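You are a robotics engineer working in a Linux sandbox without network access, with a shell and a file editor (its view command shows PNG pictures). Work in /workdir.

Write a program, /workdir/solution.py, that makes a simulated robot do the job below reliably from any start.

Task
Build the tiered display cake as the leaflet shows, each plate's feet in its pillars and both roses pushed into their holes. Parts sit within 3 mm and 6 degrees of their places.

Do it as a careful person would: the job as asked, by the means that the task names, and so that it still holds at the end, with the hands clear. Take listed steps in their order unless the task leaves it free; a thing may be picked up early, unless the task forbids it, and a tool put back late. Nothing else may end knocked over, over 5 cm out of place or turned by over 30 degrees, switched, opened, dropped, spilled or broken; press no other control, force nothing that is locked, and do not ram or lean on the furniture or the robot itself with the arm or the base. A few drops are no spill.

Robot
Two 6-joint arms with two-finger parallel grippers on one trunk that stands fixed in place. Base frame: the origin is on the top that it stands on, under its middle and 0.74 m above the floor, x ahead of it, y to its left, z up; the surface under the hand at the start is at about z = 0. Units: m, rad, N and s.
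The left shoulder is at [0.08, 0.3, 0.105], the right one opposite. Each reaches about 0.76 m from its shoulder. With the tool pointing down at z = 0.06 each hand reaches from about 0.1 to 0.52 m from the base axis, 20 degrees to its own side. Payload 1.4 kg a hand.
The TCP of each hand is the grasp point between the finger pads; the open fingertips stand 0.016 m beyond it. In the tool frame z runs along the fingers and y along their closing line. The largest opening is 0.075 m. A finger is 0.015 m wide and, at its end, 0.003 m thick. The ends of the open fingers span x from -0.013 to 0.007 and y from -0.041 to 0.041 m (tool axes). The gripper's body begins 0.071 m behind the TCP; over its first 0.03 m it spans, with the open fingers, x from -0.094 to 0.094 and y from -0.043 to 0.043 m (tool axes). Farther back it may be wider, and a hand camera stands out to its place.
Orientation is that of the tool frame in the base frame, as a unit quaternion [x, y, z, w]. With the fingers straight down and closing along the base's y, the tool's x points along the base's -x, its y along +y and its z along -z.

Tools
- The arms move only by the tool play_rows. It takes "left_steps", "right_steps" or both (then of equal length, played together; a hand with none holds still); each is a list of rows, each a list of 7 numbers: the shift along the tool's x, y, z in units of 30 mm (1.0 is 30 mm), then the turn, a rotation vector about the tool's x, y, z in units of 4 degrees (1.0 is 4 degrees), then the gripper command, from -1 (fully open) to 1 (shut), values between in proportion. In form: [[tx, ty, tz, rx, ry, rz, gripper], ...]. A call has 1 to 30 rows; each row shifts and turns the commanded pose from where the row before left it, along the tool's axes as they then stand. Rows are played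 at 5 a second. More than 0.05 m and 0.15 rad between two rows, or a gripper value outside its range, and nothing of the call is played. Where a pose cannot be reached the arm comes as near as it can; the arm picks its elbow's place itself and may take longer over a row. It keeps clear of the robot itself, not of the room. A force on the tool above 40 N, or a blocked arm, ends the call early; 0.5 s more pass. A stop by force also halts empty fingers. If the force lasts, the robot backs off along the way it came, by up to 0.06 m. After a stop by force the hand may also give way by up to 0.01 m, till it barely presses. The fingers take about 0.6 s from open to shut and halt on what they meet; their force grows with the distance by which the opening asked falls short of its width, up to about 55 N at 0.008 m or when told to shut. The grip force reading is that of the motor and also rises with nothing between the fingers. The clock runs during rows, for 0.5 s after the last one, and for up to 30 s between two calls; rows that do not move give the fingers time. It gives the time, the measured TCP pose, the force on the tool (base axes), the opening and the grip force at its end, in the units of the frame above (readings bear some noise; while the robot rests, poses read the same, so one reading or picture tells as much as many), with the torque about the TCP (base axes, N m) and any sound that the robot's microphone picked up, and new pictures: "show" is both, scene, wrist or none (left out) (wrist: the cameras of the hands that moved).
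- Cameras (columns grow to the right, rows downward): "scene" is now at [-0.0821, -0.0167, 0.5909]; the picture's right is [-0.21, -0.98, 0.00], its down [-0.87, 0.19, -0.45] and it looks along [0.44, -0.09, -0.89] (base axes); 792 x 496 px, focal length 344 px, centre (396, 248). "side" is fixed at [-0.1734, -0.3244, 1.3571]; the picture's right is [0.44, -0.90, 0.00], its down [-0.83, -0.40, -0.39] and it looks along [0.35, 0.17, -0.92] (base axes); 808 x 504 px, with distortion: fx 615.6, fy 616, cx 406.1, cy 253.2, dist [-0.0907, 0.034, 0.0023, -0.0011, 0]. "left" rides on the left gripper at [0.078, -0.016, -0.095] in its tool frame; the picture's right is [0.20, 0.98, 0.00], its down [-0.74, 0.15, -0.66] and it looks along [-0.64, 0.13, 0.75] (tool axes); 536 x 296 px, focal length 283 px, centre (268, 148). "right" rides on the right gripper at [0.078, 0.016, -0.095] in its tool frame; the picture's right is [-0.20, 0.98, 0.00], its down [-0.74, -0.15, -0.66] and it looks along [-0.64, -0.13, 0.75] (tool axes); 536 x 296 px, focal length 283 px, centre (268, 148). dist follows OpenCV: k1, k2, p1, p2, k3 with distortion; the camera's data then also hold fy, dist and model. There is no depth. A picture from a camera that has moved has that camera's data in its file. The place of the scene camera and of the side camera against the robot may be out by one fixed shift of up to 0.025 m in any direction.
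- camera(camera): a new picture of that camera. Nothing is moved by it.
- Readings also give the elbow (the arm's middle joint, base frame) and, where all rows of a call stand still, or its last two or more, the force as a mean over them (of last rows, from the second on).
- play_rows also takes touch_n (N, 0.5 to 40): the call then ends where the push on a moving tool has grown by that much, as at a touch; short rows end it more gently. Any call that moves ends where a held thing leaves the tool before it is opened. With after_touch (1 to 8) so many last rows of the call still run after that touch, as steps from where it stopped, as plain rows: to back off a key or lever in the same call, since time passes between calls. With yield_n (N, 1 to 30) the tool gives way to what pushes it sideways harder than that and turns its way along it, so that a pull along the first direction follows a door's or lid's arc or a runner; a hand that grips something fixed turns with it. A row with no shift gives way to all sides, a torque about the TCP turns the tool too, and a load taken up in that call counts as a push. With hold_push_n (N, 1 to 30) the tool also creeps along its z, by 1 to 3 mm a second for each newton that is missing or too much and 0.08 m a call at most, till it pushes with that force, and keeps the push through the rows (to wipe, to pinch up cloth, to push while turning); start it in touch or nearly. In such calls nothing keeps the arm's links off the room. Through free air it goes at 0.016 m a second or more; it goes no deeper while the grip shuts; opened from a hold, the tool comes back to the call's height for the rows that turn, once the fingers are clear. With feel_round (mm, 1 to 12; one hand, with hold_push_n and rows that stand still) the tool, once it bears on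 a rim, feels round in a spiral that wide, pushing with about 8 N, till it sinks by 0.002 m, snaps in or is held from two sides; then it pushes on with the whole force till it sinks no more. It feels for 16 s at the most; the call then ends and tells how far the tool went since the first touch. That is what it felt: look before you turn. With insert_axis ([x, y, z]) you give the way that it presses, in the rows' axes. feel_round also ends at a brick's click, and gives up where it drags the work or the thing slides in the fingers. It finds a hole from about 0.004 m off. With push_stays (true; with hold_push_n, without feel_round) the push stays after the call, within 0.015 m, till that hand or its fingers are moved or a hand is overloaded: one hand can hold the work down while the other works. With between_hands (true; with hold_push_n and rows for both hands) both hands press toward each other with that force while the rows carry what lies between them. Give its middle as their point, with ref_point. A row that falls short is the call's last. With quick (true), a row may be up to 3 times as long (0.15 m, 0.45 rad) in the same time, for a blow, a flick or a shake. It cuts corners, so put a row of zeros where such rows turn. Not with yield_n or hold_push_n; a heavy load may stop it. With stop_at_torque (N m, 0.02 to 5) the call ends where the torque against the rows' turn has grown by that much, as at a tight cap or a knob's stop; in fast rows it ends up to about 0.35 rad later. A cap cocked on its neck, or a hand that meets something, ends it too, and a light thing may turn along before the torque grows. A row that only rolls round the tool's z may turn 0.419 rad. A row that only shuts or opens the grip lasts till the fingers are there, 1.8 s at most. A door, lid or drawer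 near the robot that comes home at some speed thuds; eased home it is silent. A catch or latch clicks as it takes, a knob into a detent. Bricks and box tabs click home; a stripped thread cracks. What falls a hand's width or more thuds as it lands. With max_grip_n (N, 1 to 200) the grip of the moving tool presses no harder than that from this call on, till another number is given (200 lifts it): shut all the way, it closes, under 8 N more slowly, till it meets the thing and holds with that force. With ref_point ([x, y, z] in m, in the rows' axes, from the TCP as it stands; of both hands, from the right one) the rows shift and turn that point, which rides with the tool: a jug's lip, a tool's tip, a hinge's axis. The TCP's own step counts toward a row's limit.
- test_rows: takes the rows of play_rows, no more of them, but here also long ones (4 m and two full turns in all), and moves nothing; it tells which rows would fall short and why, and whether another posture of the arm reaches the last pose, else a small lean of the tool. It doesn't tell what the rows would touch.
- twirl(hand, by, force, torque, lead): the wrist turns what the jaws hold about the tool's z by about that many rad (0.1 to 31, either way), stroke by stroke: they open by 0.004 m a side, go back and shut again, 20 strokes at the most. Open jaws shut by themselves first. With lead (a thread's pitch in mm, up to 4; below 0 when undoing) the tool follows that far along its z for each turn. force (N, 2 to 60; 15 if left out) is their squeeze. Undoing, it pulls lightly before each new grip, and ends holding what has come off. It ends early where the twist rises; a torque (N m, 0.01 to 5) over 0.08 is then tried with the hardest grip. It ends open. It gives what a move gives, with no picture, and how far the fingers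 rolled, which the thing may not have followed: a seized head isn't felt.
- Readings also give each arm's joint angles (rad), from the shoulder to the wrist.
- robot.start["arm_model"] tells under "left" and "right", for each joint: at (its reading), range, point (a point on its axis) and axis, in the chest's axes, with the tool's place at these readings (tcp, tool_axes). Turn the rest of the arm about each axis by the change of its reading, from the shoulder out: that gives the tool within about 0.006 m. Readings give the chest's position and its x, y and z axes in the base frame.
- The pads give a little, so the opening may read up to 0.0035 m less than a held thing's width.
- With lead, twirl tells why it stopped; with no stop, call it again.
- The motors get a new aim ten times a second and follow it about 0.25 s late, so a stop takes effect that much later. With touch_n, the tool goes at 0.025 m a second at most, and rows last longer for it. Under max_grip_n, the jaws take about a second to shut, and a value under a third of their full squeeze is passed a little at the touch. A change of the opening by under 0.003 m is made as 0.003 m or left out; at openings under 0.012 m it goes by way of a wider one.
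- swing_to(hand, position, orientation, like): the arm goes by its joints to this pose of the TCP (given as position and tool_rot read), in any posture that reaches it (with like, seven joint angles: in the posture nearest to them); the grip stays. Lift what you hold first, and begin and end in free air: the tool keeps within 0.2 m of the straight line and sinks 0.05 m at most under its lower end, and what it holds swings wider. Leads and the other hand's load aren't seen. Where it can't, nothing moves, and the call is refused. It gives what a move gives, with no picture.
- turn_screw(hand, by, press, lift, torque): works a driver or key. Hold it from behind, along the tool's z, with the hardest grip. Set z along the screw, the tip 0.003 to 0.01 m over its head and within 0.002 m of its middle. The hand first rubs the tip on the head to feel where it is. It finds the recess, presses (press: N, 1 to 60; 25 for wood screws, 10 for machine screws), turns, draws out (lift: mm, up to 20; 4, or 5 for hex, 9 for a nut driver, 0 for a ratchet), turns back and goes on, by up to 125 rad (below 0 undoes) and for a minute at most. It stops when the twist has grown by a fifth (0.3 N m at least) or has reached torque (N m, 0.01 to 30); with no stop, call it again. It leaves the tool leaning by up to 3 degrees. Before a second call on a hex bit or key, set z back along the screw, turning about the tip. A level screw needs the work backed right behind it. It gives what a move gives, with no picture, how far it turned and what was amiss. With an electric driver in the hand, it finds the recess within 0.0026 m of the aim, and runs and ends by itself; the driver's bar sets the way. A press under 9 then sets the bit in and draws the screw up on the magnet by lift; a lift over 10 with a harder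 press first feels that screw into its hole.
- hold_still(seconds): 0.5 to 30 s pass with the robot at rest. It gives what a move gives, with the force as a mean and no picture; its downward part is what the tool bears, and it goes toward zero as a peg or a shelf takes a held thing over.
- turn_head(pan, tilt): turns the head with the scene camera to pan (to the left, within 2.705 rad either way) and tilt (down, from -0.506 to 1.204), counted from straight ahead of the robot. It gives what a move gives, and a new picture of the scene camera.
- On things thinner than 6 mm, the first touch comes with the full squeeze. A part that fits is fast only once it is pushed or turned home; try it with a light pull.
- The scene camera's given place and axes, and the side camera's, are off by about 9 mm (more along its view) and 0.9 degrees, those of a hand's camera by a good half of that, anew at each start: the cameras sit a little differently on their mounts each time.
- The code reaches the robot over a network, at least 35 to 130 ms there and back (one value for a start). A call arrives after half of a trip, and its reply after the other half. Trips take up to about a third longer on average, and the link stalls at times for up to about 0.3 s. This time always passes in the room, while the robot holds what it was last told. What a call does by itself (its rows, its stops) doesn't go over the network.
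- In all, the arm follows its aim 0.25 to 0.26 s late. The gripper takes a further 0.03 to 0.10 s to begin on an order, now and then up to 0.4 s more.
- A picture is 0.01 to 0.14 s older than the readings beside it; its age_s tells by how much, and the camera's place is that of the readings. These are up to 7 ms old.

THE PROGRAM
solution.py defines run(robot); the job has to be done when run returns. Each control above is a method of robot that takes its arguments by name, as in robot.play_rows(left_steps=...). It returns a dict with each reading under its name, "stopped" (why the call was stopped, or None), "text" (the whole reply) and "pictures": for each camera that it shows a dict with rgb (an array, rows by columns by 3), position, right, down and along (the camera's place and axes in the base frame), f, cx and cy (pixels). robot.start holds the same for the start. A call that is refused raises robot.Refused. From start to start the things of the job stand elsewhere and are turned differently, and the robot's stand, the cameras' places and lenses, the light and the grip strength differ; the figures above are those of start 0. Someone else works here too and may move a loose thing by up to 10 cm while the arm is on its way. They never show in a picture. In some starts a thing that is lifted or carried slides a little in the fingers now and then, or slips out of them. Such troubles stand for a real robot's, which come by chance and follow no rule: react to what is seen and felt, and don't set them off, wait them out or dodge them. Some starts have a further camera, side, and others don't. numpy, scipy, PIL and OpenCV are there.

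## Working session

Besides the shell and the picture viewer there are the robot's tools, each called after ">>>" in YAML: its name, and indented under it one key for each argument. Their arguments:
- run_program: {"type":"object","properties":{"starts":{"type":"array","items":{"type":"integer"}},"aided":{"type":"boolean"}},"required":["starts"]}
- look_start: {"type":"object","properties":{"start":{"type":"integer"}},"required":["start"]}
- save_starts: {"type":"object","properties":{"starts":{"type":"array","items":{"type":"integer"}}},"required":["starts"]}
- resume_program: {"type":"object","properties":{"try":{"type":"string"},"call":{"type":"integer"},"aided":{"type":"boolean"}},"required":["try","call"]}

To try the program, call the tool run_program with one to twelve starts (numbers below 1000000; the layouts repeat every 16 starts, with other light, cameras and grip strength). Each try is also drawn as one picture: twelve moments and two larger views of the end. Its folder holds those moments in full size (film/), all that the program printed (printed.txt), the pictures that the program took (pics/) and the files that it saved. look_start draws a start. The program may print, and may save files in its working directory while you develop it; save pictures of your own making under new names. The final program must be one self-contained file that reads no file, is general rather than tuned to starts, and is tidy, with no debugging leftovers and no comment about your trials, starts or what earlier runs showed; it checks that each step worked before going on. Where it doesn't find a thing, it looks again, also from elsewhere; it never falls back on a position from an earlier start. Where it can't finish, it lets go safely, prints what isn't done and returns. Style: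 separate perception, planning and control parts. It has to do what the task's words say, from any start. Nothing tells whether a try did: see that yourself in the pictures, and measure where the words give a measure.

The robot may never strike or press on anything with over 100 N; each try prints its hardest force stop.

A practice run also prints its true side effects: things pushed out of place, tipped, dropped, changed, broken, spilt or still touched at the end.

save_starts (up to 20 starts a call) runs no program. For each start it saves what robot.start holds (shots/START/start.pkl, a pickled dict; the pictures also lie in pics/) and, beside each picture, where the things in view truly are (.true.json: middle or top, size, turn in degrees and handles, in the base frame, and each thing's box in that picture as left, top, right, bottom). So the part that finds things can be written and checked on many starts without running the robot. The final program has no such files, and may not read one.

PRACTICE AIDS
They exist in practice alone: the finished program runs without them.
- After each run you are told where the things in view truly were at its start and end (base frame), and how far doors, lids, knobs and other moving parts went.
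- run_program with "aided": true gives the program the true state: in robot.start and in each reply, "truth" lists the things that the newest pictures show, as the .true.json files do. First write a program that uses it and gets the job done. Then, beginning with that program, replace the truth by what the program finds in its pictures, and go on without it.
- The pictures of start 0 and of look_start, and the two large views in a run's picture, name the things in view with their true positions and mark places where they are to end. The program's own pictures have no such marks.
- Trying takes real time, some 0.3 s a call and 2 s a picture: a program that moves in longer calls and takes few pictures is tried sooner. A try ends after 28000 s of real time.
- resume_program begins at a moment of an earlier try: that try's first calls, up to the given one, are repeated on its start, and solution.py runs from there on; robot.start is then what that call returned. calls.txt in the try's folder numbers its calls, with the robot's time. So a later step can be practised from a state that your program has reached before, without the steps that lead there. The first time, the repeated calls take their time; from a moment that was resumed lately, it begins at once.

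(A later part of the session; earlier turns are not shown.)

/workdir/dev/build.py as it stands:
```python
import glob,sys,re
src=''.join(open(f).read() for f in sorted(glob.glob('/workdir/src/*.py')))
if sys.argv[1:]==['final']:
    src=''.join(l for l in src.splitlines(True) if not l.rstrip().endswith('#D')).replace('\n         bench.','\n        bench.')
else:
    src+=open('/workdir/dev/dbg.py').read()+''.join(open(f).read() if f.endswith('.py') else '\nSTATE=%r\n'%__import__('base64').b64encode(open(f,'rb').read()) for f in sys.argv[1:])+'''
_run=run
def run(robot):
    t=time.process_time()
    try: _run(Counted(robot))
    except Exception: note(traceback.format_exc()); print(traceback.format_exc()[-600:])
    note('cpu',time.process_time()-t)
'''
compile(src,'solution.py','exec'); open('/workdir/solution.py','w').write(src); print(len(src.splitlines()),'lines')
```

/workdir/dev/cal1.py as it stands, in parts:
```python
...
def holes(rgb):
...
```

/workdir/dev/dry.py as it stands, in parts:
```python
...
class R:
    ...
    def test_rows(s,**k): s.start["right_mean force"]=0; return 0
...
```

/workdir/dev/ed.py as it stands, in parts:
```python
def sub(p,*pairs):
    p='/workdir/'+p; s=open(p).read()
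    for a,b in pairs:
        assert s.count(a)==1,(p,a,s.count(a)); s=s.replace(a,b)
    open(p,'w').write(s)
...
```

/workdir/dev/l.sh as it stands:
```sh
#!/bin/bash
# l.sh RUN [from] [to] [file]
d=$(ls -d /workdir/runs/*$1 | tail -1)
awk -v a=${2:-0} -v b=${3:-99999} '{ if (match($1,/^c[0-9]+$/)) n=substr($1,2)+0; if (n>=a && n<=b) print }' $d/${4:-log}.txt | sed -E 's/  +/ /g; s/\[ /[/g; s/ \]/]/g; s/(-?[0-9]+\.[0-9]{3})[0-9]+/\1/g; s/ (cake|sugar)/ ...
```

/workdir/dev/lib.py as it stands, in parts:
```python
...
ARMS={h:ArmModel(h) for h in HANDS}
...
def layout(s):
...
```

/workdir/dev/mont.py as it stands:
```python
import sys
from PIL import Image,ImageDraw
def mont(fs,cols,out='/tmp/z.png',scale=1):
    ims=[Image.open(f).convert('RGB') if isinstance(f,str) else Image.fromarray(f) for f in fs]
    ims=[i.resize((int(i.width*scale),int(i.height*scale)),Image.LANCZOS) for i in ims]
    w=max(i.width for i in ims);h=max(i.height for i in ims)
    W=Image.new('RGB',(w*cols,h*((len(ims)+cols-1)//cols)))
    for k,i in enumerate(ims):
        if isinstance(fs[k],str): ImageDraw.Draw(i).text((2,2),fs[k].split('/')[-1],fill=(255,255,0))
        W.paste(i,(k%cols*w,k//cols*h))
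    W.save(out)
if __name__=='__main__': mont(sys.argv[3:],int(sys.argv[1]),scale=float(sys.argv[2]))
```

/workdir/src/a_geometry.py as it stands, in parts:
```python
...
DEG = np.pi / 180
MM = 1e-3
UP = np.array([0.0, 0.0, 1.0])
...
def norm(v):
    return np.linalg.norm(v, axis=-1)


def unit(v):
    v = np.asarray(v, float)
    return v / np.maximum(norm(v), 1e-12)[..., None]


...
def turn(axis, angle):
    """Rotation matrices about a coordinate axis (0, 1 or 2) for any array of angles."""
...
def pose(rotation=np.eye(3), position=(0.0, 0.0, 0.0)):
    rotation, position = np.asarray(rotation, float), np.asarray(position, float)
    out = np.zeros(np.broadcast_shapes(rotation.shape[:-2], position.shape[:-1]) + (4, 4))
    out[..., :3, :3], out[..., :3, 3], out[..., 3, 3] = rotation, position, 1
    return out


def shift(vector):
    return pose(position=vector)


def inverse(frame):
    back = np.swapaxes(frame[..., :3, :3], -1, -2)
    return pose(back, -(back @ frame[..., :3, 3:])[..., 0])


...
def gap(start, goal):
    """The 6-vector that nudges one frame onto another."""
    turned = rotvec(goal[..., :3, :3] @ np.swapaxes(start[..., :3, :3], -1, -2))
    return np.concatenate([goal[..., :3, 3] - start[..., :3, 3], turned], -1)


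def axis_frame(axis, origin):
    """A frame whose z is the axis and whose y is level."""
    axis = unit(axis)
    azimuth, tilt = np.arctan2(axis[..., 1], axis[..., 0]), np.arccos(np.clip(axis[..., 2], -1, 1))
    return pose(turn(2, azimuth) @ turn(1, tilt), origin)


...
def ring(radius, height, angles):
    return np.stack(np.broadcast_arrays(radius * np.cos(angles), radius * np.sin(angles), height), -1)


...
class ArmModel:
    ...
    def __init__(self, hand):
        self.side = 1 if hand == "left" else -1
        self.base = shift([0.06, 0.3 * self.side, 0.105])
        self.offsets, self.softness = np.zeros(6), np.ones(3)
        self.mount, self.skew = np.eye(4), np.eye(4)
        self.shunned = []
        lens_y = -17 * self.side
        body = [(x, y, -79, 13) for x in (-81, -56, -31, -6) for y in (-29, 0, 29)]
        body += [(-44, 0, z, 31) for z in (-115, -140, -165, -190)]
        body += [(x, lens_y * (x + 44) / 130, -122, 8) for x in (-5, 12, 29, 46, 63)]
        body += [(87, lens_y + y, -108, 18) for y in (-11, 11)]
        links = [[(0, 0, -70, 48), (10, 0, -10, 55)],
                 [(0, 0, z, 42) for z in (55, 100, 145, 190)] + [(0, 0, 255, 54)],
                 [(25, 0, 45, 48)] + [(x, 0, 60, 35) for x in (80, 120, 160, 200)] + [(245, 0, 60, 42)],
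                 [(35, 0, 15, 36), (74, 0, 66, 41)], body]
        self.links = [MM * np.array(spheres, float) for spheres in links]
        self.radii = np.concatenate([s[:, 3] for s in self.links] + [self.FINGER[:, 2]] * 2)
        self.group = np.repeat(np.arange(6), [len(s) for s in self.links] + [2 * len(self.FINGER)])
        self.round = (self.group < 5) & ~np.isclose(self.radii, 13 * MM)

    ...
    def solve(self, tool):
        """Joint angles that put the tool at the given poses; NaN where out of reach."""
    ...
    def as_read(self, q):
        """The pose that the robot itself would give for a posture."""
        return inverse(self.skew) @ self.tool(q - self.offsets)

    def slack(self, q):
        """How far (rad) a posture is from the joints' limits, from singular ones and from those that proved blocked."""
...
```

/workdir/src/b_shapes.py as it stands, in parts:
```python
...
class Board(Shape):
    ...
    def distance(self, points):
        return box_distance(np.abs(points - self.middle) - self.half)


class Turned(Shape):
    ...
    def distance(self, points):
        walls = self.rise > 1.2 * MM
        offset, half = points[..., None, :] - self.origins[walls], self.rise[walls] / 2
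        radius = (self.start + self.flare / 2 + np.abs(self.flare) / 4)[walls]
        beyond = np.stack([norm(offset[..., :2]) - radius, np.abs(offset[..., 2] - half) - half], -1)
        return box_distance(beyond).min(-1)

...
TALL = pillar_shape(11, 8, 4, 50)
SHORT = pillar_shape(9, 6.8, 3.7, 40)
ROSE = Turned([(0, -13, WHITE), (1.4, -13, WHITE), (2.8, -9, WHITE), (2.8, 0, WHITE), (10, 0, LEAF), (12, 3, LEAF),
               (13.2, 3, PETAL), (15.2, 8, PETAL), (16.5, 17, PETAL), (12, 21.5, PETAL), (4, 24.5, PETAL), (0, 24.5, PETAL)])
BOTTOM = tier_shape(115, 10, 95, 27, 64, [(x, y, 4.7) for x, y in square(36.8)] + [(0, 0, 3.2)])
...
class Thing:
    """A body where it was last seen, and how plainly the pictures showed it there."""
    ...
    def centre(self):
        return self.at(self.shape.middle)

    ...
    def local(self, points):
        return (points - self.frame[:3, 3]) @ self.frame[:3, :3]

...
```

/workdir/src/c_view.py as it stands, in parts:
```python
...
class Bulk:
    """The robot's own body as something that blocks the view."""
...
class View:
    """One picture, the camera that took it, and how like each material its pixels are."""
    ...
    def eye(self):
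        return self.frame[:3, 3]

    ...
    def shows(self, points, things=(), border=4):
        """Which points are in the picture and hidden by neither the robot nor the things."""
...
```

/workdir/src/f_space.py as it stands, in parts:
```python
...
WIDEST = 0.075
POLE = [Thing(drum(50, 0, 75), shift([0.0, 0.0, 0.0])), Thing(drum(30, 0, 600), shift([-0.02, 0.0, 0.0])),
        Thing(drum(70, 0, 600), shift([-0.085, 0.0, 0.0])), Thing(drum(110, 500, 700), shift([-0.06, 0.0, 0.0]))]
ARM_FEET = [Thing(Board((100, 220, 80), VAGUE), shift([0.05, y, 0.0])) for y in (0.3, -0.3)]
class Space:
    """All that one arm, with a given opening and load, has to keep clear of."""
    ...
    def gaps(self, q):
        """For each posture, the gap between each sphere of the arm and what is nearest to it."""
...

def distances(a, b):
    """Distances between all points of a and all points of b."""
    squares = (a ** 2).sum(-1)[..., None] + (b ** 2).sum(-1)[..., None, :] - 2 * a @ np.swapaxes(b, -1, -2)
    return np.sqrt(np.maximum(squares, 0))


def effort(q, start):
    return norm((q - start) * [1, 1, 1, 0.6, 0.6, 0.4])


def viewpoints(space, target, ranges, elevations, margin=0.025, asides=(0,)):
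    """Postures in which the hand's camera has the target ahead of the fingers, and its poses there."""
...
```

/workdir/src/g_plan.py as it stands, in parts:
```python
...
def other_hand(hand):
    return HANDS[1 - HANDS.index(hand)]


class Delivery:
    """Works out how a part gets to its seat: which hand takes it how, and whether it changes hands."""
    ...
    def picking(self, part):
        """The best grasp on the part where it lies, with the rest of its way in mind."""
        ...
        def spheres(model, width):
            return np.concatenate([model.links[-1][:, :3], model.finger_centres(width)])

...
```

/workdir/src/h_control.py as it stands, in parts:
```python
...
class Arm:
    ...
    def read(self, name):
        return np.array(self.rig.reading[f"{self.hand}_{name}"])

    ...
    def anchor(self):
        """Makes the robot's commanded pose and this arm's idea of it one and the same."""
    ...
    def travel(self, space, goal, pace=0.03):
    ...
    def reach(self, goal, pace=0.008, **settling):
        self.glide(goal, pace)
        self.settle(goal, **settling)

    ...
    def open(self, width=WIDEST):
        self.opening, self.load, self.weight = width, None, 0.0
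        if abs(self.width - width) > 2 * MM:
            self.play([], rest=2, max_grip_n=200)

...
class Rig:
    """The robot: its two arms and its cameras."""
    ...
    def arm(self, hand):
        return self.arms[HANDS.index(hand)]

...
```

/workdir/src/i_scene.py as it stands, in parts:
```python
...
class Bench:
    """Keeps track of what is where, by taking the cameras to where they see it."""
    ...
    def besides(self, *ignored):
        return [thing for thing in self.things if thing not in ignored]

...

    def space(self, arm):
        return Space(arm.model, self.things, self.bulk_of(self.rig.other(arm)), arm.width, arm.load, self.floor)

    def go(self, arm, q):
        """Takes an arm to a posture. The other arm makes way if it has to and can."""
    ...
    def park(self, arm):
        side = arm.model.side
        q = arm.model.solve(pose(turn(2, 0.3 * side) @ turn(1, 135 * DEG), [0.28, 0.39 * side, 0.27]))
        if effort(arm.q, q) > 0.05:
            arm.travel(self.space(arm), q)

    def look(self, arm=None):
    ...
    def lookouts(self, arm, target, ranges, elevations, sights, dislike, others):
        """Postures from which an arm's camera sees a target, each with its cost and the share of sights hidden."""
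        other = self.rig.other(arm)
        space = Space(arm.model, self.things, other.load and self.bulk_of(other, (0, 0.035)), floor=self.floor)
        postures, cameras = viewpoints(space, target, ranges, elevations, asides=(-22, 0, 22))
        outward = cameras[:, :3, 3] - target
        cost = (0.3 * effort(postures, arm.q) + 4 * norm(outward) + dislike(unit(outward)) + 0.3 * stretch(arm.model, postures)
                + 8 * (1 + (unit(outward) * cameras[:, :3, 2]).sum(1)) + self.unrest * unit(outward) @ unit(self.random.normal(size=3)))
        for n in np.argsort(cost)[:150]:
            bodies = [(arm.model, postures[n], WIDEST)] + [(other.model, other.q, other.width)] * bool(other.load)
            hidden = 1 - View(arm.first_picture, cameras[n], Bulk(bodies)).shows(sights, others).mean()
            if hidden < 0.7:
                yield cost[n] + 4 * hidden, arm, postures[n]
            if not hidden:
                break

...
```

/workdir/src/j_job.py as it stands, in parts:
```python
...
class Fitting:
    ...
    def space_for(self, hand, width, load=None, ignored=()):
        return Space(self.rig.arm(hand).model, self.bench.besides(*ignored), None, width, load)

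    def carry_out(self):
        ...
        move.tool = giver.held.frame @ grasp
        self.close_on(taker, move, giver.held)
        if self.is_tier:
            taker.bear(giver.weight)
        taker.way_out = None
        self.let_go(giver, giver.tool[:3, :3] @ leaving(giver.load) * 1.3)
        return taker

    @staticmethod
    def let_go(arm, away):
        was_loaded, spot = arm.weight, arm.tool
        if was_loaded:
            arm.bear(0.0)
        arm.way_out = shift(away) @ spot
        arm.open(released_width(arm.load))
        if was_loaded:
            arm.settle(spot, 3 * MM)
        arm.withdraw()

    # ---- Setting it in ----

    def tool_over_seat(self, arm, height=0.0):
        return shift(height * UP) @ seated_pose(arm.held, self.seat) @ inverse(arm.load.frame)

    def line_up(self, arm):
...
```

>>> run_program:
  starts: [0,2,4]
  aided: true

```text
start 0: the program ran to its end; ended at 1462 s after 711 calls; force stops 0; side effects: none; picture: runs/028_start0/film.png
truly, at the start (base frame, m): middle cake tier middle [0.29, -0.4, 0.063], turned -90.0 degrees; top cake tier middle [0.455, -0.405, 0.06], turned -90.0 degrees; tall pillar middle [0.188, 0.064, 0.032], turned -111.0 degrees; short pillar middle [0.136, -0.097, 0.009], turned 26.0 degrees; tall pillar middle [0.113, 0.194, 0.032], turned 49.0 degrees; short pillar middle [0.217, 0.174, 0.009], turned 101.0 degrees; tall pillar middle [0.445, 0.234, 0.032], turned -107.0 degrees; short pillar middle [0.495, -0.13, 0.009], turned -177.0 degrees; tall pillar middle [0.214, 0.11, 0.032], turned 165.0 degrees; short pillar middle [0.412, 0.027, 0.009], turned 133.0 degrees; pink sugar rose middle [0.467, -0.037, 0.019], turned 66.0 degrees; red sugar rose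 middle [0.439, 0.167, 0.019], turned 26.0 degrees; bottom cake tier middle [0.31, -0.15, 0.032], turned -90.0 degrees; leaflet middle [0.606, 0.101, 0.133], turned -89.0 degrees
truly, at the end (base frame, m): middle cake tier middle [0.31, -0.15, 0.135], turned 0.0 degrees; top cake tier middle [0.311, -0.15, 0.22], turned -90.0 degrees; tall pillar middle [0.273, -0.187, 0.083], turned -141.0 degrees; short pillar middle [0.333, -0.128, 0.176], turned -14.0 degrees; tall pillar middle [0.346, -0.187, 0.083], turned -32.0 degrees; short pillar middle [0.332, -0.172, 0.176], turned -3.0 degrees; tall pillar middle [0.347, -0.114, 0.083], turned -176.0 degrees; short pillar middle [0.288, -0.172, 0.176], turned -67.0 degrees; tall pillar middle [0.273, -0.113, 0.083], turned 157.0 degrees; short pillar middle [0.289, -0.128, 0.176], turned -24.0 degrees; pink sugar rose middle [0.31, -0.15, 0.07], turned 136.0 degrees; red sugar rose middle [0.311, -0.15, 0.25], turned 7.0 degrees; bottom cake tier middle [0.31, -0.15, 0.032], turned -90.0 degrees
pink rose: it does not sit in its place
short pillar: it is no longer where it was
short pillar: it is not where it was
red rose: it does not sit in its place

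start 2: the program ran to its end; ended at 1118 s after 441 calls; force stops 0; side effects: none; picture: runs/028_start2/film.png
truly, at the start (base frame, m): middle cake tier middle [0.29, -0.4, 0.063], turned -90.0 degrees; top cake tier middle [0.455, -0.405, 0.06], turned -90.0 degrees; tall pillar middle [0.427, 0.274, 0.032], turned 166.0 degrees; short pillar middle [0.373, 0.348, 0.009], turned 136.0 degrees; tall pillar middle [0.205, 0.271, 0.032], turned -3.0 degrees; short pillar middle [0.216, 0.025, 0.009], turned 177.0 degrees; tall pillar middle [0.16, 0.255, 0.032], turned -165.0 degrees; short pillar middle [0.415, 0.007, 0.009], turned 106.0 degrees; tall pillar middle [0.134, 0.32, 0.032], turned 35.0 degrees; short pillar middle [0.162, 0.054, 0.009], turned -145.0 degrees; pink sugar rose middle [0.491, -0.228, 0.019], turned 61.0 degrees; red sugar rose middle [0.136, -0.089, 0.019], turned 153.0 degrees; bottom cake tier middle [0.31, -0.15, 0.032], turned -90.0 degrees; leaflet middle [0.604, 0.053, 0.133], turned -90.0 degrees
truly, at the end (base frame, m): middle cake tier middle [0.29, -0.4, 0.063], turned -90.0 degrees; top cake tier middle [0.455, -0.405, 0.06], turned -90.0 degrees; tall pillar middle [0.347, -0.187, 0.083], turned 69.0 degrees; short pillar middle [0.373, 0.348, 0.009], turned 136.0 degrees; tall pillar middle [0.347, -0.113, 0.083], turned -3.0 degrees; short pillar middle [0.216, 0.025, 0.009], turned 177.0 degrees; tall pillar middle [0.273, -0.186, 0.083], turned -163.0 degrees; short pillar middle [0.415, 0.007, 0.009], turned 106.0 degrees; tall pillar middle [0.134, 0.32, 0.032], turned 35.0 degrees; short pillar middle [0.162, 0.054, 0.009], turned -145.0 degrees; pink sugar rose middle [0.31,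 -0.15, 0.07], turned 93.0 degrees; red sugar rose middle [0.136, -0.089, 0.019], turned 153.0 degrees; bottom cake tier middle [0.31, -0.15, 0.032], turned -90.0 degrees
pink rose: it is not where it was
pink rose: it does not sit in its place
tall pillar: the right arm's move ended early: out of reach
tall pillar: the right arm's move ended early: out of reach
tall pillar: it is not where it was
tall pillar: the right arm's move ended early: out of reach
tall pillar: the right arm's move ended early: out of reach
tall pillar: the right arm's move ended early: out of reach
tall pillar: the right arm's move ended early: out of reach
tall pillar: the right arm's move ended early: out of reach
tall pillar: the right arm's move ended early: out of reach
tall pillar: the right arm's move ended early: out of reach
tall pillar: the right arm's move ended early: out of reach
tall pillar: the right arm's move ended early: out of reach
Giving up: the tall pillar could not be put in place. Not in place: tall pillar, middle tier, short pillar, short pillar, short pillar, short pillar, top tier, red rose.

start 4: the program ran to its end; ended at 1435 s after 690 calls; force stops 0; side effects: none; picture: runs/028_start4/film.png
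truly, at the start (base frame, m): middle cake tier middle [0.29, -0.4, 0.063], turned -90.0 degrees; top cake tier middle [0.455, -0.405, 0.06], turned -90.0 degrees; tall pillar middle [0.119, -0.025, 0.032], turned -166.0 degrees; short pillar middle [0.239, 0.084, 0.009], turned -148.0 degrees; tall pillar middle [0.466, 0.129, 0.032], turned -18.0 degrees; short pillar middle [0.424, 0.188, 0.009], turned -33.0 degrees; tall pillar middle [0.425, 0.303, 0.032], turned -7.0 degrees; short pillar middle [0.12, 0.118, 0.009], turned -15.0 degrees; tall pillar middle [0.466, -0.053, 0.032], turned -178.0 degrees; short pillar middle [0.333, 0.292, 0.009], turned -150.0 degrees; pink sugar rose middle [0.248, -0.008, 0.013], turned 30.0 degrees; red sugar rose middle [0.193, 0.253, 0.019], turned -144.0 degrees; bottom cake tier middle [0.31, -0.15, 0.032], turned -90.0 degrees; leaflet middle [0.6, 0.072, 0.133], turned -90.0 degrees
truly, at the end (base frame, m): middle cake tier middle [0.309, -0.15, 0.135], turned -90.0 degrees; top cake tier middle [0.31, -0.15, 0.22], turned -90.0 degrees; tall pillar middle [0.346, -0.187, 0.083], turned -127.0 degrees; short pillar middle [0.287, -0.128, 0.176], turned 83.0 degrees; tall pillar middle [0.273, -0.113, 0.083], turned -117.0 degrees; short pillar middle [0.331, -0.128, 0.176], turned -16.0 degrees; tall pillar middle [0.347, -0.113, 0.083], turned -111.0 degrees; short pillar middle [0.331, -0.172, 0.176], turned -29.0 degrees; tall pillar middle [0.273, -0.187, 0.083], turned -153.0 degrees; short pillar middle [0.287, -0.172, 0.176], turned 43.0 degrees; pink sugar rose middle [0.31, -0.15, 0.07], turned -96.0 degrees; red sugar rose middle [0.31, -0.15, 0.25], turned 146.0 degrees; bottom cake tier middle [0.31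, -0.15, 0.032], turned -90.0 degrees
pink rose: it does not sit in its place
middle tier: the left hand did not get hold of it
red rose: it does not sit in its place
```

```bash
cd /workdir; W=185 dev/l.sh 028_start2 | grep -E "pick |!!|SETBACK|checkpoint" | tail -45; W=185 dev/l.sh 028_start2 330 372 trace | tail -22
```

```text
c95 checkpoint 0 pink rose 
c97 SETBACK it is not where it was 
c105 pick right 2.02 .049 [.068 .34 -.938] [-.342 -. -.939 .004 . .020] 
c150 SETBACK it does not sit in its place 
c150 pick right 2.21 .049 [.222 -.221 -.949] [-.342 -. -.939 .004 . .020] 
c179 checkpoint 1 tall pillar 
c184 pick left .226 .038 [.580 .253 -.774] [-.642 . -.766 .028 -. .041] 
c225 checkpoint 2 tall pillar 
c233 pick right .259 .038 [.243 .589 -.770] [-.642 -. -.766 .028 . .041] 
c278 checkpoint 3 tall pillar 
c284 pick right .238 .038 [.359 .517 -.776] [-.642 -. -.766 .028 -. .041] 
c317 checkpoint 4 tall pillar 
c322 !! play_rows None [right hand out of reach, approached as far as the arm can: row 12 (row 12: the arm would meet the other arm; short by .019 m and .035 rad)] 
c323 SETBACK the right arm's move ended early: out of reach 
c329 pick right .359 .038 [-.348 .669 -.656] [-.766 . -.642 .034 . .035] 
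c333 !! play_rows None [right hand out of reach, approached as far as the arm can: row 7 (row 7: the arm would meet the other arm; short by .005 m and .017 rad)] 
c334 SETBACK the right arm's move ended early: out of reach 
c338 SETBACK it is not where it was 
c363 !! play_rows None [right hand out of reach, approached as far as the arm can: row 6 (row 6: the arm would meet the other arm; short by .02 m and .035 rad)] 
c364 SETBACK the right arm's move ended early: out of reach 
c370 pick right .34 .038 [-.129 .739 -.660] [-.766 . -.642 .034 . .035] 
c374 !! play_rows None [right hand out of reach, approached as far as the arm can: row 6 (row 6: the arm would meet the other arm; short by .009 m and .017 rad)] 
c375 SETBACK the right arm's move ended early: out of reach 
c382 !! play_rows None [right hand out of reach, approached as far as the arm can: row 5 (row 5: the arm would meet the other arm; short by .013 m and .017 rad)] 
c383 SETBACK the right arm's move ended early: out of reach 
c389 pick right .516 .038 [-.109 .848 -.517] [-.866 . -.5 .039 . .029] 
c392 !! play_rows None [right hand out of reach, approached as far as the arm can: row 6 (row 6: the arm would meet the other arm; short by .009 m and .017 rad)] 
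c393 SETBACK the right arm's move ended early: out of reach 
c402 pick right .801 .038 [-.444 .73 -.518] [-.866 . -.5 .039 . .029] 
c404 !! play_rows None [right hand out of reach, approached as far as the arm can: row 15 (row 15: the arm would meet the other arm; short by .006 m and .035 rad)] 
c405 SETBACK the right arm's move ended early: out of reach 
c409 !! play_rows None [right hand out of reach, approached as far as the arm can: row 11 (row 11: the arm would meet the other arm; short by .008 m and .07 rad)] 
c410 SETBACK the right arm's move ended early: out of reach 
c418 pick right 1.62 .038 [-.296 .802 -.518] [-.866 . -.5 .039 . .029] 
c420 !! play_rows None [right hand out of reach, approached as far as the arm can: row 14 (row 14: the arm would meet the other arm; short by .016 m and .122 rad)] 
c421 SETBACK the right arm's move ended early: out of reach 
c428 pick right 1.48 .038 [-.576 .639 -.508] [-.866 . -.5 .039 -. .029] 
c432 !! play_rows None [right hand out of reach, approached as far as the arm can: row 7 (row 7: the arm would meet the other arm; short by .007 m and .017 rad)] 
c433 SETBACK the right arm's move ended early: out of reach 
c438 !! play_rows None [right hand out of reach, approached as far as the arm can: row 9 (row 9: the arm would meet the other arm; short by .009 m and .052 rad)] 
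c439 SETBACK the right arm's move ended early: out of reach 
c334 right travel [159.3 293.8 97.1] lead [1.1 2.5 9.6 1.6 -.5 -.2] q [75. 53. 42. 45. 29. -30.] [-. -1.1 .6 -1.2 -.2 .1] F [-2.4 -6. -2.1] w .038
c336 right travel [281.2 -389.1 273.1] lead [-.7 -1.1 1.3 -.4 -.7 -.7] q [-25. -30. 100. 65. 6. -6.] [-. -.6 .4 -.6 -.5 .5] F [1. .7 .7] w .038
c337 left travel [170.9 391. 112.7] lead [1. .2 1.6 .6 . -.6] q [16. -30. 130. 78. 5. 71.] [-.7 -. -.2 .1 .6 -.1] F [1.2 .4 1.7] w .074
c339 left travel [278. 389.1 268.1] lead [2.6 1.2 6.2 .4 -1.4 .1] q [25. -30. 101. 65. -5. 6.] [.2 -. -.7 -.6 -.2 -.1] F [.3 -.4 -.8] w .074
c341 left travel [395.1 367.1 174.3] lead [2.8 -1. 5.6 . -1. .] q [25. -9. 110. 54. -13. -101.] [-.3 -.3 -.5 -.3 -.2 -.5] F [-1.3 -.7 -.3] w .074
c343 left travel [398.9 274.9 168.9] lead [.7 -2.9 4.2 -.1 -.5 -.4] q [23. -. 116. 53. -49. -103.] [-.5 -.3 -.5 .2 -.2 -.1] F [.2 .9 .3] w .074
c345 right travel [372.6 -60.4 173.2] lead [-.6 3.1 1.8 .5 -.3 .4] q [19. 10. 95. 55. 32. 77.] [.3 -. -.1 -.4 .4 .1] F [1.3 .4 .4] w .038
c346 right open [372.4 -60. 173.1] lead [-.4 2.7 2. .6 -.5 .5] q [19. 10. 95. 55. 32. 77.] [.3 -.1 . -.5 .5 -.1] F [.3 -.6 .4] w .074
c348 right travel [280.8 -388.7 270.6] lead [-.3 -1.6 3.7 -.7 -.7 -.1] q [-25. -30. 101. 65. 6. -5.] [-.1 -.4 -.3 -.3 -.3 -.3] F [.4 .7 -.3] w .074
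c349 left travel [414.3 -161.7 170.5] lead [-1.3 -3. 3.9 -.3 -.5 -.2] q [-38. 49. 49. 52. -43. -105.] [-.3 .1 -.8 .1 .1 -.1] F [1.7 -1.7 .4] w .074
c351 right travel [420.4 -412.5 176.7] lead [2. -2.3 3.4 -.2 -.9 -.3] q [-29. 12. 83. 73. 13. 87.] [-.3 -.2 -.3 -.4 .3 .1] F [-1.9 .2 -.8] w .074
c353 left travel [279.8 390.3 270.8] lead [.7 -. 3.5 .5 -.6 -.1] q [25. -30. 101. 64. -6. 6.] [-.3 -.1 -.4 -.2 .3 -.] F [-.2 1.7 .3] w .074
c355 right travel [173.3 316.8 152.9] lead [-3.5 .7 3.1 .8 -. .5] q [67. 52. 49. 35. 36. 102.] [.3 -.4 .6 -1. .4 .] F [4.4 7.9 2.2] w .074
c358 right travel [282.2 -389.2 273.1] lead [-1.7 -1. 1.2 -.4 -.6 -.3] q [-25. -29. 100. 65. 6. -5.] [-.4 -.8 .5 -.4 -. -.1] F [1.8 .4 -.1] w .074
c359 left travel [188.4 270. 112.5] lead [.8 -2.1 1.1 -. -.1 -.1] q [8. -28. 129. 77. -7. -43.] [-.8 -. -.2 . . -.8] F [.9 -.5 1.4] w .074
c361 left travel [278.2 389.8 267.5] lead [2.3 .5 6.8 1.1 -1. .] q [26. -30. 101. 65. -7. 6.] [-.8 -.1 -.9 -.4 1. -.2] F [. -.7 -.5] w .074
c364 right travel [132.5 270.7 168.] lead [.5 2.2 7.9 1.2 -.3 .1] q [79. 31. 70. 35. -3. 86.] [-. -.3 -.4 -.5 .1 -.1] F [. -1.3 -.4] w .074
c366 right travel [281.5 -389.6 271.9] lead [-.9 -.7 2.4 -.2 -.6 .2] q [-25. -30. 100. 64. 5. -5.] [-.5 -.4 -.1 -.2 .5 -.5] F [.5 .2 -.2] w .074
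c367 left travel [201.9 292. 109.6] lead [1.4 -1.2 2.3 . -.1 .1] q [19. -28. 130. 75. -6. -52.] [-.6 .1 -.6 .3 . -.7] F [.3 -.8 1.2] w .074
c369 left travel [156.5 204. 115.7] lead [1.9 -1.8 2.9 .2 -.7 -.3] q [-38. -24. 125. 82. 8. -69.] [-.8 .3 -.9 .3 .6 -.5] F [-.8 1.5 -1.1] w .074
c371 right open [280.5 -389.1 271.4] lead [.1 -1.2 2.9 -.4 -.8 .1] q [-25. -30. 100. 65. 5. -5.] [-.5 -.3 -.1 -.4 .4 -.4] F [1. .9 .] w .038
c372 left travel [278.8 390. 269.5] lead [1.7 .3 4.8 .5 -1. -.1] q [25. -30. 101. 65. -6. 6.] [-.2 -.1 -.5 -.4 .1 -.1] F [1. 2.4 4.6] w .074
```

```bash
cd /workdir && cat > /tmp/t4.py <<'EOF'
exec(open('/workdir/dev/lib.py').read())
import re
for d in sorted(glob.glob('/workdir/runs/0[12]*_start*')):
    try: L=open(d+'/log.txt').read().split('\n'); T=open(d+'/trace.txt').read().split('\n')
    except: continue
    for l in L:
        m=re.match(r'c(\d+) !! play_rows None \[.?(left|right) hand out of reach.*would meet (the [a-z\' ]*);',l)
        if not m: continue
        c=int(m[1]); Q={}
        for t in T:
            k=re.match(r'c(\d+) (left|right) .* q \[([^\]]*)\].* w (\S+)',t)
            if k and int(k[1])<=c+1: Q[k[2]]=(np.radians(np.array(k[3].split(),float)),float(k[4]))
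        h=m[2]; o=other_hand(h)
        if len(Q)<2: continue
        A,B=ARMS[h],ARMS[o]; a=A.spheres(*Q[h]); b=B.spheres(*Q[o])
        if 'body' in m[3]:
            D=distances(a,a)-A.radii-A.radii[:,None]; D[A.group<3]=9; D[:,A.group>1]=9
        else: D=distances(a,b)-B.radii-A.radii[:,None]
        out=[]
        for ga in range(6):
            for gb in range(6):
                s=D[np.ix_(A.group==ga,A.group==gb)]; i,j=np.unravel_index(s.argmin(),s.shape)
                if s.min()<0.085: out.append((round(s.min()*1e3),f'{ga}.{i}-{gb}.{j}'))
        feet=min((f.shape.distance(f.local(a))-A.radii)[A.group>2].min() for f in ARM_FEET); pole=min((f.shape.distance(f.local(a))-A.radii)[A.group>0].min() for f in POLE)
        print(d[-12:],c,h,m[3],np.degrees(Q[h][0]).round(),sorted(out)[:4],'feet %.0f pole %.0f'%(feet*1e3,pole*1e3))
EOF
python3 /tmp/t4.py
```

```text
s/022_start3 118 left the other arm [-70. -17. 129. -16.  13. -93.] [(28, '5.24-2.5'), (33, '5.24-4.15'), (39, '5.24-3.0')] feet 215 pole 69
s/024_start7 465 right the other arm [ 75.  45.  56.  39.  10. 109.] [(4, '5.28-0.1'), (11, '4.21-1.2'), (35, '4.22-4.21'), (35, '5.38-1.0')] feet 37 pole 80
/025_start12 472 left the robot's body [  18.  -28.  143.   76.    5. -107.] [(8, '5.20-0.1'), (16, '4.5-0.1'), (34, '4.2-1.0'), (39, '5.20-1.0')] feet 32 pole 150
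/025_start12 488 left the robot's body [  18.  -27.  143.   77.    5. -107.] [(5, '5.20-0.1'), (14, '4.5-0.1'), (32, '4.2-1.0'), (36, '5.20-1.0')] feet 29 pole 152
s/028_start2 322 right the other arm [79. 42. 44. 70. -5. 98.] [(-5, '4.22-1.2'), (49, '5.1-0.1'), (49, '5.4-1.0'), (59, '5.23-4.21')] feet 52 pole 71
s/028_start2 333 right the other arm [ 75.  53.  42.  45.  29. -30.] [(7, '5.0-0.1'), (25, '3.1-4.21'), (30, '5.15-1.0'), (36, '3.1-5.47')] feet 33 pole 77
s/028_start2 363 right the other arm [79. 31. 70. 35. -3. 86.] [(-7, '4.22-1.3'), (32, '5.25-0.1'), (44, '5.22-4.21'), (44, '5.4-1.0')] feet 57 pole 71
s/028_start2 374 right the other arm [ 78.  44.  59.  30.  15. -14.] [(5, '5.0-0.1'), (24, '3.1-4.21'), (25, '5.15-1.0'), (37, '4.5-1.0')] feet 32 pole 68
s/028_start2 382 right the other arm [82. 23. 90.  9.  2. 68.] [(-4, '5.4-1.0'), (9, '5.25-0.1'), (36, '4.22-1.2'), (61, '5.19-4.21')] feet 61 pole 56
s/028_start2 392 right the other arm [ 77.  35.  82.   6.  15. -10.] [(12, '5.0-0.1'), (34, '5.15-1.0'), (46, '4.5-1.0'), (51, '4.11-0.1')] feet 36 pole 79
s/028_start2 404 right the other arm [ 72.  47.  60.  27.  38. -28.] [(13, '5.0-0.1'), (44, '5.15-1.0'), (57, '3.1-5.47'), (60, '4.2-1.0')] feet 36 pole 91
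s/028_start2 409 right the other arm [77. 44. 49. 56. 14. 85.] [(-5, '4.22-1.3'), (8, '5.4-1.0'), (14, '5.25-0.1'), (41, '3.1-4.21')] feet 33 pole 74
s/028_start2 420 right the other arm [ 74.  39.  69.  21.  28. -10.] [(7, '5.1-0.1'), (38, '5.5-1.0'), (47, '5.19-4.21'), (49, '4.2-4.21')] feet 40 pole 87
s/028_start2 432 right the other arm [ 70.  56.  42.  42.  48. -42.] [(18, '5.0-0.1'), (42, '3.1-5.47'), (53, '5.15-1.0'), (62, '4.1-4.21')] feet 43 pole 95
s/028_start2 438 right the other arm [ 84.  19. 113. -21. -11.  86.] [(9, '5.25-0.1'), (14, '5.4-1.0'), (35, '4.22-1.2'), (76, '4.9-0.1')] feet 23 pole 45
```

```bash
cd /workdir && cat > /tmp/e4.py <<'EOF'
exec(open('/workdir/dev/ed.py').read())
sub('src/a_geometry.py',('(10, 0, -10, 55)','(10, 0, -10, 62)'))
sub('src/i_scene.py',
('''    @staticmethod
    def bulk_of(arm, drops=(0.0,)):
        space = Space(arm.model, [], None, arm.width, arm.load)
        radii = space.radii + 12 * MM * (space.group < 5)
        return np.concatenate([space.spheres(arm.q) - drop * UP for drop in drops]), np.tile(radii, len(drops))

    def space(self, arm):
        return Space(arm.model, self.things, self.bulk_of(self.rig.other(arm)), arm.width, arm.load, self.floor)
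''','''    def space(self, arm):
        other = self.rig.other(arm)
        return Space(arm.model, self.things, bulk_of(other.model, other.q, other.width, other.load), arm.width, arm.load, self.floor)
'''),
('''        side = arm.model.side
        q = arm.model.solve(pose(turn(2, 0.3 * side) @ turn(1, 135 * DEG), [0.28, 0.39 * side, 0.27]))
        if effort(arm.q, q) > 0.05:
            arm.travel(self.space(arm), q)
''','''        if effort(arm.q, parked(arm.model)) > 0.05:
            arm.travel(self.space(arm), parked(arm.model))
'''),
('''        space = Space(arm.model, self.things, other.load and self.bulk_of(other, (0, 0.035)), floor=self.floor)
        postures, cameras = viewpoints(space, target, ranges, elevations, asides=(-22, 0, 22))
''','''        beside = other.model, other.q if other.load else parked(other.model), other.width
        space = Space(arm.model, self.things, bulk_of(*beside, other.load, (0, 0.035) if other.load else (0,)), floor=self.floor)
        postures, cameras = viewpoints(space, target, ranges, elevations, asides=(-22, 0, 22))
'''),
('''            bodies = [(arm.model, postures[n], WIDEST)] + [(other.model, other.q, other.width)] * bool(other.load)
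            hidden = 1 - View(arm.first_picture, cameras[n], Bulk(bodies)).shows(sights, others).mean()
''','''            bodies = Bulk([(arm.model, postures[n], WIDEST), beside])
            hidden = 1 - View(arm.first_picture, cameras[n], bodies).shows(sights, others).mean()
'''))
sub('src/f_space.py',
('''def distances(a, b):''','''def parked(model):
    """The posture in which an arm waits while the other one works."""
    return model.solve(pose(turn(2, 0.3 * model.side) @ turn(1, 135 * DEG), [0.28, 0.39 * model.side, 0.27]))


def bulk_of(model, q, width=WIDEST, load=None, drops=(0.0,)):
    """Centres and radii of the spheres that the other arm has to keep out of, also as this one sinks by the drops."""
    space = Space(model, [], None, width, load)
    radii = space.radii + 12 * MM * (space.group < 5)
    return np.concatenate([space.spheres(q) - drop * UP for drop in drops]), np.tile(radii, len(drops))


def distances(a, b):'''))
sub('src/j_job.py',
('''        return Space(self.rig.arm(hand).model, self.bench.besides(*ignored), None, width, load)
''','''        other = self.rig.arm(other_hand(hand)).model
        return Space(self.rig.arm(hand).model, self.bench.besides(*ignored), bulk_of(other, parked(other)), width, load)
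'''))
EOF
python3 /tmp/e4.py; sed -n 60,200p dev/lib.py; cat dev/plantest.py
```

```text
        for t in json.load(open(f))['things']:
            if not any(t['centre']==u['centre'] for u in T): T.append(t)
    return T
SH={k:v for k,v in list(globals().items()) if isinstance(v,Shape)}|{'S0':STANDS[MIDDLE],'S1':STANDS[TOP],'B0':BRACKETS[MIDDLE],'B1':BRACKETS[TOP],'B2':BRACKETS[RACK]}
def note(*a,**k): pass
def true_near(p): return ''
def rundir(r): return sorted(glob.glob(f'/workdir/runs/*{r}'))[-1]
def records(r):
    d=rundir(r); out={}
    with open(d+'/views.pkl','rb') as f:
        while True:
            try: x=pickle.load(f); x['dir']=d; out[x['n']]=x
            except EOFError: return out
def unpack(L): return [Thing(SH[k],f,n,s) for k,f,n,s in L if k]
def recview(x):
    b=Bulk.__new__(Bulk); b.__dict__.update(x['bulk'])
    if 'png' in x: rgb=cv2.imdecode(x['png'],1)
    else:
        calls=[int(l.split()[0]) for l in open(x['dir']+'/calls.txt') if 'camera' in l]
        files=sorted([f for f in glob.glob(x['dir']+'/pics/*.png') if '/000_' not in f],key=lambda f:int(f.split('/')[-1].split('_')[0]))
        rgb=cv2.imread(files[calls.index(x['call'])])[...,::-1].copy()
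    return View(dict(rgb=rgb,f=x['f'],cx=x['middle'][0]+.5,cy=x['middle'][1]+.5),x['frame'],b,x['balance'])
def layout(s):
    T=truth_of(s); th={}; loose=[]
    for t in T:
        c=np.array(t['centre']); n=t['name']
        if 'tier' in n:
            sh={'b':BOTTOM,'m':MIDDLE,'t':TOP}[n[0]]; th[sh]=Thing(sh,shift([c[0],c[1],0 if sh is BOTTOM else STAND_HEIGHT]),n)
            if sh in STANDS: th[STANDS[sh]]=Thing(STANDS[sh],th[sh].frame)
        elif n=='leaflet':
            f=pose(turn(2,(t['yaw']+90)*DEG)@turn(1,LEAFLET_LEAN),c); th[LEAFLET]=Thing(LEAFLET,shift([-.022,0,0])@f@shift(-LEAFLET.middle))
        elif 'pillar' in n or 'rose' in n:
            sh=ROSE if 'rose' in n else TALL if 'tall' in n else SHORT; ti=t['tilt']*DEG
            loose.append(Thing(sh,axis_frame(ring(np.sin(ti),np.cos(ti),(t['yaw']-90)*DEG),c)@shift(-sh.middle),n.replace('sugar ','')))
    th[RACK]=Thing(RACK,shift(th[BOTTOM].frame[:3,3]+[0,.285,0]))
    th[BRACKETS[RACK]]=Thing(BRACKETS[RACK],th[RACK].frame)
    return th,loose
class _U(pickle.Unpickler):
    def persistent_load(s,k): return None if k in('*robot','*none') else np.zeros((296,536,3),'uint8') if k=='*pic' else SH.get(k) or globals()[k]
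def state(r,n=0): return _U(open(sorted(glob.glob(rundir(r)+'/state_*.pkl'))[n],'rb')).load()[1]
exec(open('/workdir/dev/lib.py').read())
def lean(T): return np.degrees(np.arccos(-T[2,2]))
for s in map(int,sys.argv[2:]):
    th,loose=layout(s); things=list(th.values())+loose; B=th[BOTTOM].frame; M=B@shift(UP*(BOTTOM.top+TALL.top)); T=M@shift(UP*(MIDDLE.top+SHORT.top))
    steps=[('pink rose',B@shift(BOTTOM.holes[4]))]+[('tall pillar',B@shift(BOTTOM.holes[i])) for i in (3,0,2,1)]+[('middle cake tier',M)]+[('short pillar',M@shift(MIDDLE.holes[i])) for i in (3,0,2,1)]+[('top cake tier',T),('red rose',T@shift(TOP.holes[0]))]
    print('layout',s,B[1,3])
    for name,seat in steps:
        part=next((p for p in things if p.name==name),None)
        if not part: print('  missing',name); continue
        things.remove(part); t=time.process_time()
        if sys.argv[1] in name+'*':
            sf=lambda hand,width,load=None,ignored=(): Space(ARMS[hand],things,None,width,load)
            D=Delivery(part.shape,seat,sf); m=D.picking(part); out='  %-12s %s '%(name[:12],part.centre[:2]); f=part.frame
            if m: out+='pick %s %.1f lean %.0f'%(m.hand,m.cost,lean(m.tool))+(' az %.0f b %.0f'%(np.degrees(np.arctan2(m.tool[1,2],m.tool[0,2])),np.degrees(np.arctan2(*(inverse(m.tool)@f)[[0,2],3])))if D.is_tier else '')
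            for k in range(4):
                if not m: out+=' FAIL'; break
                load=Thing(part.shape,inverse(m.tool)@f); m=D.onward(m.hand,load)
                if m and m.offer is None: out+=' | seat %s %.1f lean %.0f'%(m.hand,m.cost,lean(m.tool)); break
                if m: f=m.offer@load.frame; out+=' | over %.1f at %s yy %.1f zz %.1f'%(m.cost,f[:3,3].round(2),m.tool[:3,1]@m.offer[:3,1],m.tool[:3,2]@m.offer[:3,2])+(' b %.0f'%np.degrees(np.arctan2(*(inverse(m.tool)@f)[[0,2],3]))if D.is_tier else '')
            print(out,'%.1fs'%(time.process_time()-t))
        things.append(Thing(part.shape,seat))
```

```bash
cd /workdir && sed -i 's/Space(ARMS\[hand\],things,None,width,load)/Space(ARMS[hand],things,bulk_of(ARMS[other_hand(hand)],parked(ARMS[other_hand(hand)])),width,load)/' dev/plantest.py && cat > /tmp/t5.py <<'EOF'
exec(open('/workdir/dev/lib.py').read())
P=[]
for s in range(16):
    th,loose=layout(s)
    for p in loose: P.append((min(norm(p.centre[:2]-[.06,.3]),norm(p.centre[:2]-[.06,-.3])),s,p.name,p.centre))
P.sort(key=lambda a:a[0])
for p in P[:14]: print('%.3f'%p[0],*p[1:])
C=np.array([p[3] for p in P]); print(C.min(0),C.max(0),len(C))
th,loose=layout(2); B=th[BOTTOM].frame; things=list(th.values())
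sf=lambda hand,width,load=None,ignored=(): Space(ARMS[hand],things,bulk_of(ARMS[other_hand(hand)],parked(ARMS[other_hand(hand)])),width,load)
for sh,tilt,az in ((TALL,0,0),(SHORT,90,0),(SHORT,90,90),(ROSE,0,0)):
    D=Delivery(sh,B@shift(BOTTOM.holes[0]),sf)
    for x in (.11,.134,.16,.19):
        o=''
        for y in (.2,.24,.27,.3,.32,.35):
            part=Thing(sh,axis_frame(ring(np.sin(tilt*DEG),np.cos(tilt*DEG),az*DEG),[x,y,{TALL:.032,SHORT:.009,ROSE:.019}[sh]])@shift(-sh.middle))
            m=D.picking(part); o+=' %s%4.1f '%(m.hand[0],m.cost) if m else '  --   '
        print(tilt,az,x,o,flush=True)
EOF
timeout 570 python3 /tmp/t5.py
```

```text
0.077 2 tall pillar [0.134 0.32  0.032]
0.084 9 tall pillar [0.142 0.318 0.032]
0.090 7 short pillar [0.148 0.28  0.009]
0.107 8 tall pillar [0.144 0.233 0.011]
0.110 2 tall pillar [0.16  0.255 0.032]
0.111 9 tall pillar [0.13  0.214 0.032]
0.111 6 tall pillar [0.118 0.205 0.032]
0.117 12 tall pillar [0.108 0.193 0.032]
0.118 12 short pillar [0.177 0.289 0.009]
0.119 0 tall pillar [0.113 0.194 0.032]
0.141 4 red rose [0.193 0.253 0.019]
0.147 10 short pillar [0.203 0.266 0.009]
0.148 2 tall pillar [0.205 0.271 0.032]
0.151 7 tall pillar [0.156 0.184 0.032]
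[ 0.084 -0.411  0.009] [0.518 0.461 0.032] 160
0 0 0.11  r 0.7   --     --     --     --     --   
0 0 0.134  r 0.1  r 0.2  l 8.9   --     --    l11.3 
0 0 0.16  r 0.1  r 0.2  r 0.4  r 1.9  l 2.8  r 2.1 
0 0 0.19  r 0.1  r 0.1  r 0.2  r 0.4  r 0.4  r 0.5 
90 0 0.11  l 0.1  l 1.3  l 7.1  l18.4   --    l 9.8 
90 0 0.134  l 0.1  l 0.1  l 2.8  l13.8  l15.6  l 7.3 
90 0 0.16  l 0.1  l 0.1  l 1.2  l 2.7  l 0.3  l 0.3 
90 0 0.19  l 0.2  l 0.2  l 0.2  l 0.1  l 0.1  l 0.1 
90 90 0.11  l 8.5  l16.9   --     --     --     --   
90 90 0.134  l 5.7  l 8.6  l 8.1  l 7.0  l 2.8  l 2.4 
90 90 0.16  l 4.2  l 6.0  l 2.8  l 0.1  l 0.1  l 0.1 
90 90 0.19  l 0.6  l 0.1  l 0.1  l 0.1  l 0.1  l 0.1 
0 0 0.11  r 3.4  l 8.0   --     --     --     --   
0 0 0.134  r 2.8  r 3.4  l 6.7  l16.7  l 9.6  l 6.0 
0 0 0.16  r 2.2  r 2.8  l 3.9  l 4.0  l 4.0  l 3.8 
0 0 0.19  r 2.1  r 2.3  r 2.8  r 3.2  r 3.4  l 3.2 
```

```bash
cd /workdir && cat > dev/x8.py <<'EOF'

def run(robot):
    bench = Bench(Rig(robot)); rig = bench.rig; out = []
    for arm in rig.arms: arm.anchor()
    for arm in rig.arms: bench.park(arm)
    rnd = np.random.default_rng(0)
    def probe(arm, width, n):
        done = 0; m = arm.model; o = rig.other(arm); arm.open(width)
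        sp = Space(m, [], bulk_of(o.model, o.q), width)
        for _ in range(20000):
            az = rnd.uniform(-100, 50) * DEG; out_dir = ring(1, 0, az)
            spot = np.array([.06, .3, rnd.uniform(.02, .11)]) + out_dir * .06
            z = unit(-out_dir * rnd.uniform(0, 1.5) - UP * rnd.uniform(.2, 1) + rnd.normal(0, .4, 3) * [1, 1, 0])
            T = axis_frame(z, spot) @ pose(turn(2, rnd.uniform(-np.pi, np.pi)))
            tools = shift(np.linspace(.1, 0, 26)[:, None] * out_dir) @ T
            q = m.solve(tools); ok = m.slack(q) > .03
            k = 26 if ok.all() else int(np.argmin(ok))
            if k < 12 or sp.gaps(q[0]).min() < .012 or sp.gaps(q[k - 1])[0][m.spheres(q[k - 1], width)[:, 2] > .03].min() > .006: continue
            lead = m.as_read(np.linspace(arm.aim, q[0], 5)[1:-1])
            seq = np.concatenate([[arm.command], lead, tools[:k]])
            steps = gap(np.eye(4), inverse(seq[:-1]) @ seq[1:]) / np.repeat([0.03, 4 * DEG], 3)
            rows = np.c_[steps, np.full(len(steps), 1 - 2 * width / WIDEST)].round(6).tolist()
            try: text = robot.r.test_rows(**{arm.hand + '_steps': rows})['text']
            except robot.Refused as e: text = 'REFUSED ' + str(e)
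            out.append((arm.hand, width, q[:k], o.q, text)); done += 1
            if done == n: break
    for w in (.038, .03): probe(rig.left, w, 50)
    rig.right.travel(bench.space(rig.right), rig.right.model.solve(pose(turn(2, 1.1) @ turn(1, 135 * DEG), [.25, .1, .25])))
    for w in (.038, .03): probe(rig.right, w, 50)
    pickle.dump(out, open('probe.pkl', 'wb'))
    print(len(out), out[0][-1][:600], out[-1][-1][:600])
EOF
python3 dev/build.py dev/x8.py
```

```text
2325 lines
```

>>> run_program:
  starts: [2]
  aided: true

```text
start 2: the program ran to its end; ended at 42 s after 209 calls; force stops 0; side effects: none; picture: runs/029_start2/film.png
truly, at the start (base frame, m): middle cake tier middle [0.29, -0.4, 0.063], turned -90.0 degrees; top cake tier middle [0.455, -0.405, 0.06], turned -90.0 degrees; tall pillar middle [0.427, 0.274, 0.032], turned 166.0 degrees; short pillar middle [0.373, 0.348, 0.009], turned 136.0 degrees; tall pillar middle [0.205, 0.271, 0.032], turned -3.0 degrees; short pillar middle [0.216, 0.025, 0.009], turned 177.0 degrees; tall pillar middle [0.16, 0.255, 0.032], turned -165.0 degrees; short pillar middle [0.415, 0.007, 0.009], turned 106.0 degrees; tall pillar middle [0.134, 0.32, 0.032], turned 35.0 degrees; short pillar middle [0.162, 0.054, 0.009], turned -145.0 degrees; pink sugar rose middle [0.491, -0.228, 0.019], turned 61.0 degrees; red sugar rose middle [0.136, -0.089, 0.019], turned 153.0 degrees; bottom cake tier middle [0.31, -0.15, 0.032], turned -90.0 degrees; leaflet middle [0.604, 0.053, 0.133], turned -90.0 degrees
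truly, at the end (base frame, m): middle cake tier middle [0.29, -0.4, 0.063], turned -90.0 degrees; top cake tier middle [0.455, -0.405, 0.06], turned -90.0 degrees; tall pillar middle [0.427, 0.274, 0.032], turned 166.0 degrees; short pillar middle [0.373, 0.348, 0.009], turned 136.0 degrees; tall pillar middle [0.205, 0.271, 0.032], turned -3.0 degrees; short pillar middle [0.216, 0.025, 0.009], turned 177.0 degrees; tall pillar middle [0.16, 0.255, 0.032], turned -165.0 degrees; short pillar middle [0.415, 0.007, 0.009], turned 106.0 degrees; tall pillar middle [0.134, 0.32, 0.032], turned 35.0 degrees; short pillar middle [0.162, 0.054, 0.009], turned -145.0 degrees; pink sugar rose middle [0.491, -0.228, 0.019], turned 61.0 degrees; red sugar rose middle [0.136, -0.089, 0.019], turned 153.0 degrees; bottom cake tier middle [0.31, -0.15, 0.032], turned -90.0 degrees; leaflet middle [0.604, 0.053, 0.133], turned -90.0 degrees
200 left hand would fall short: row 17, 18, 19, 20, 21, 22, 23, 24, 25, 26, 27, 28, 29 (row 17: the arm would meet the robot's body; short by 0.007 m and 0.0 rad; no clear posture reaches the last pose from here) right hand would fall short: row 26, 27, 28, 29 (row 26: the arm would meet the other arm; short by 0.005 m and 0.0 rad; no clear posture reaches the last pose from here)
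```

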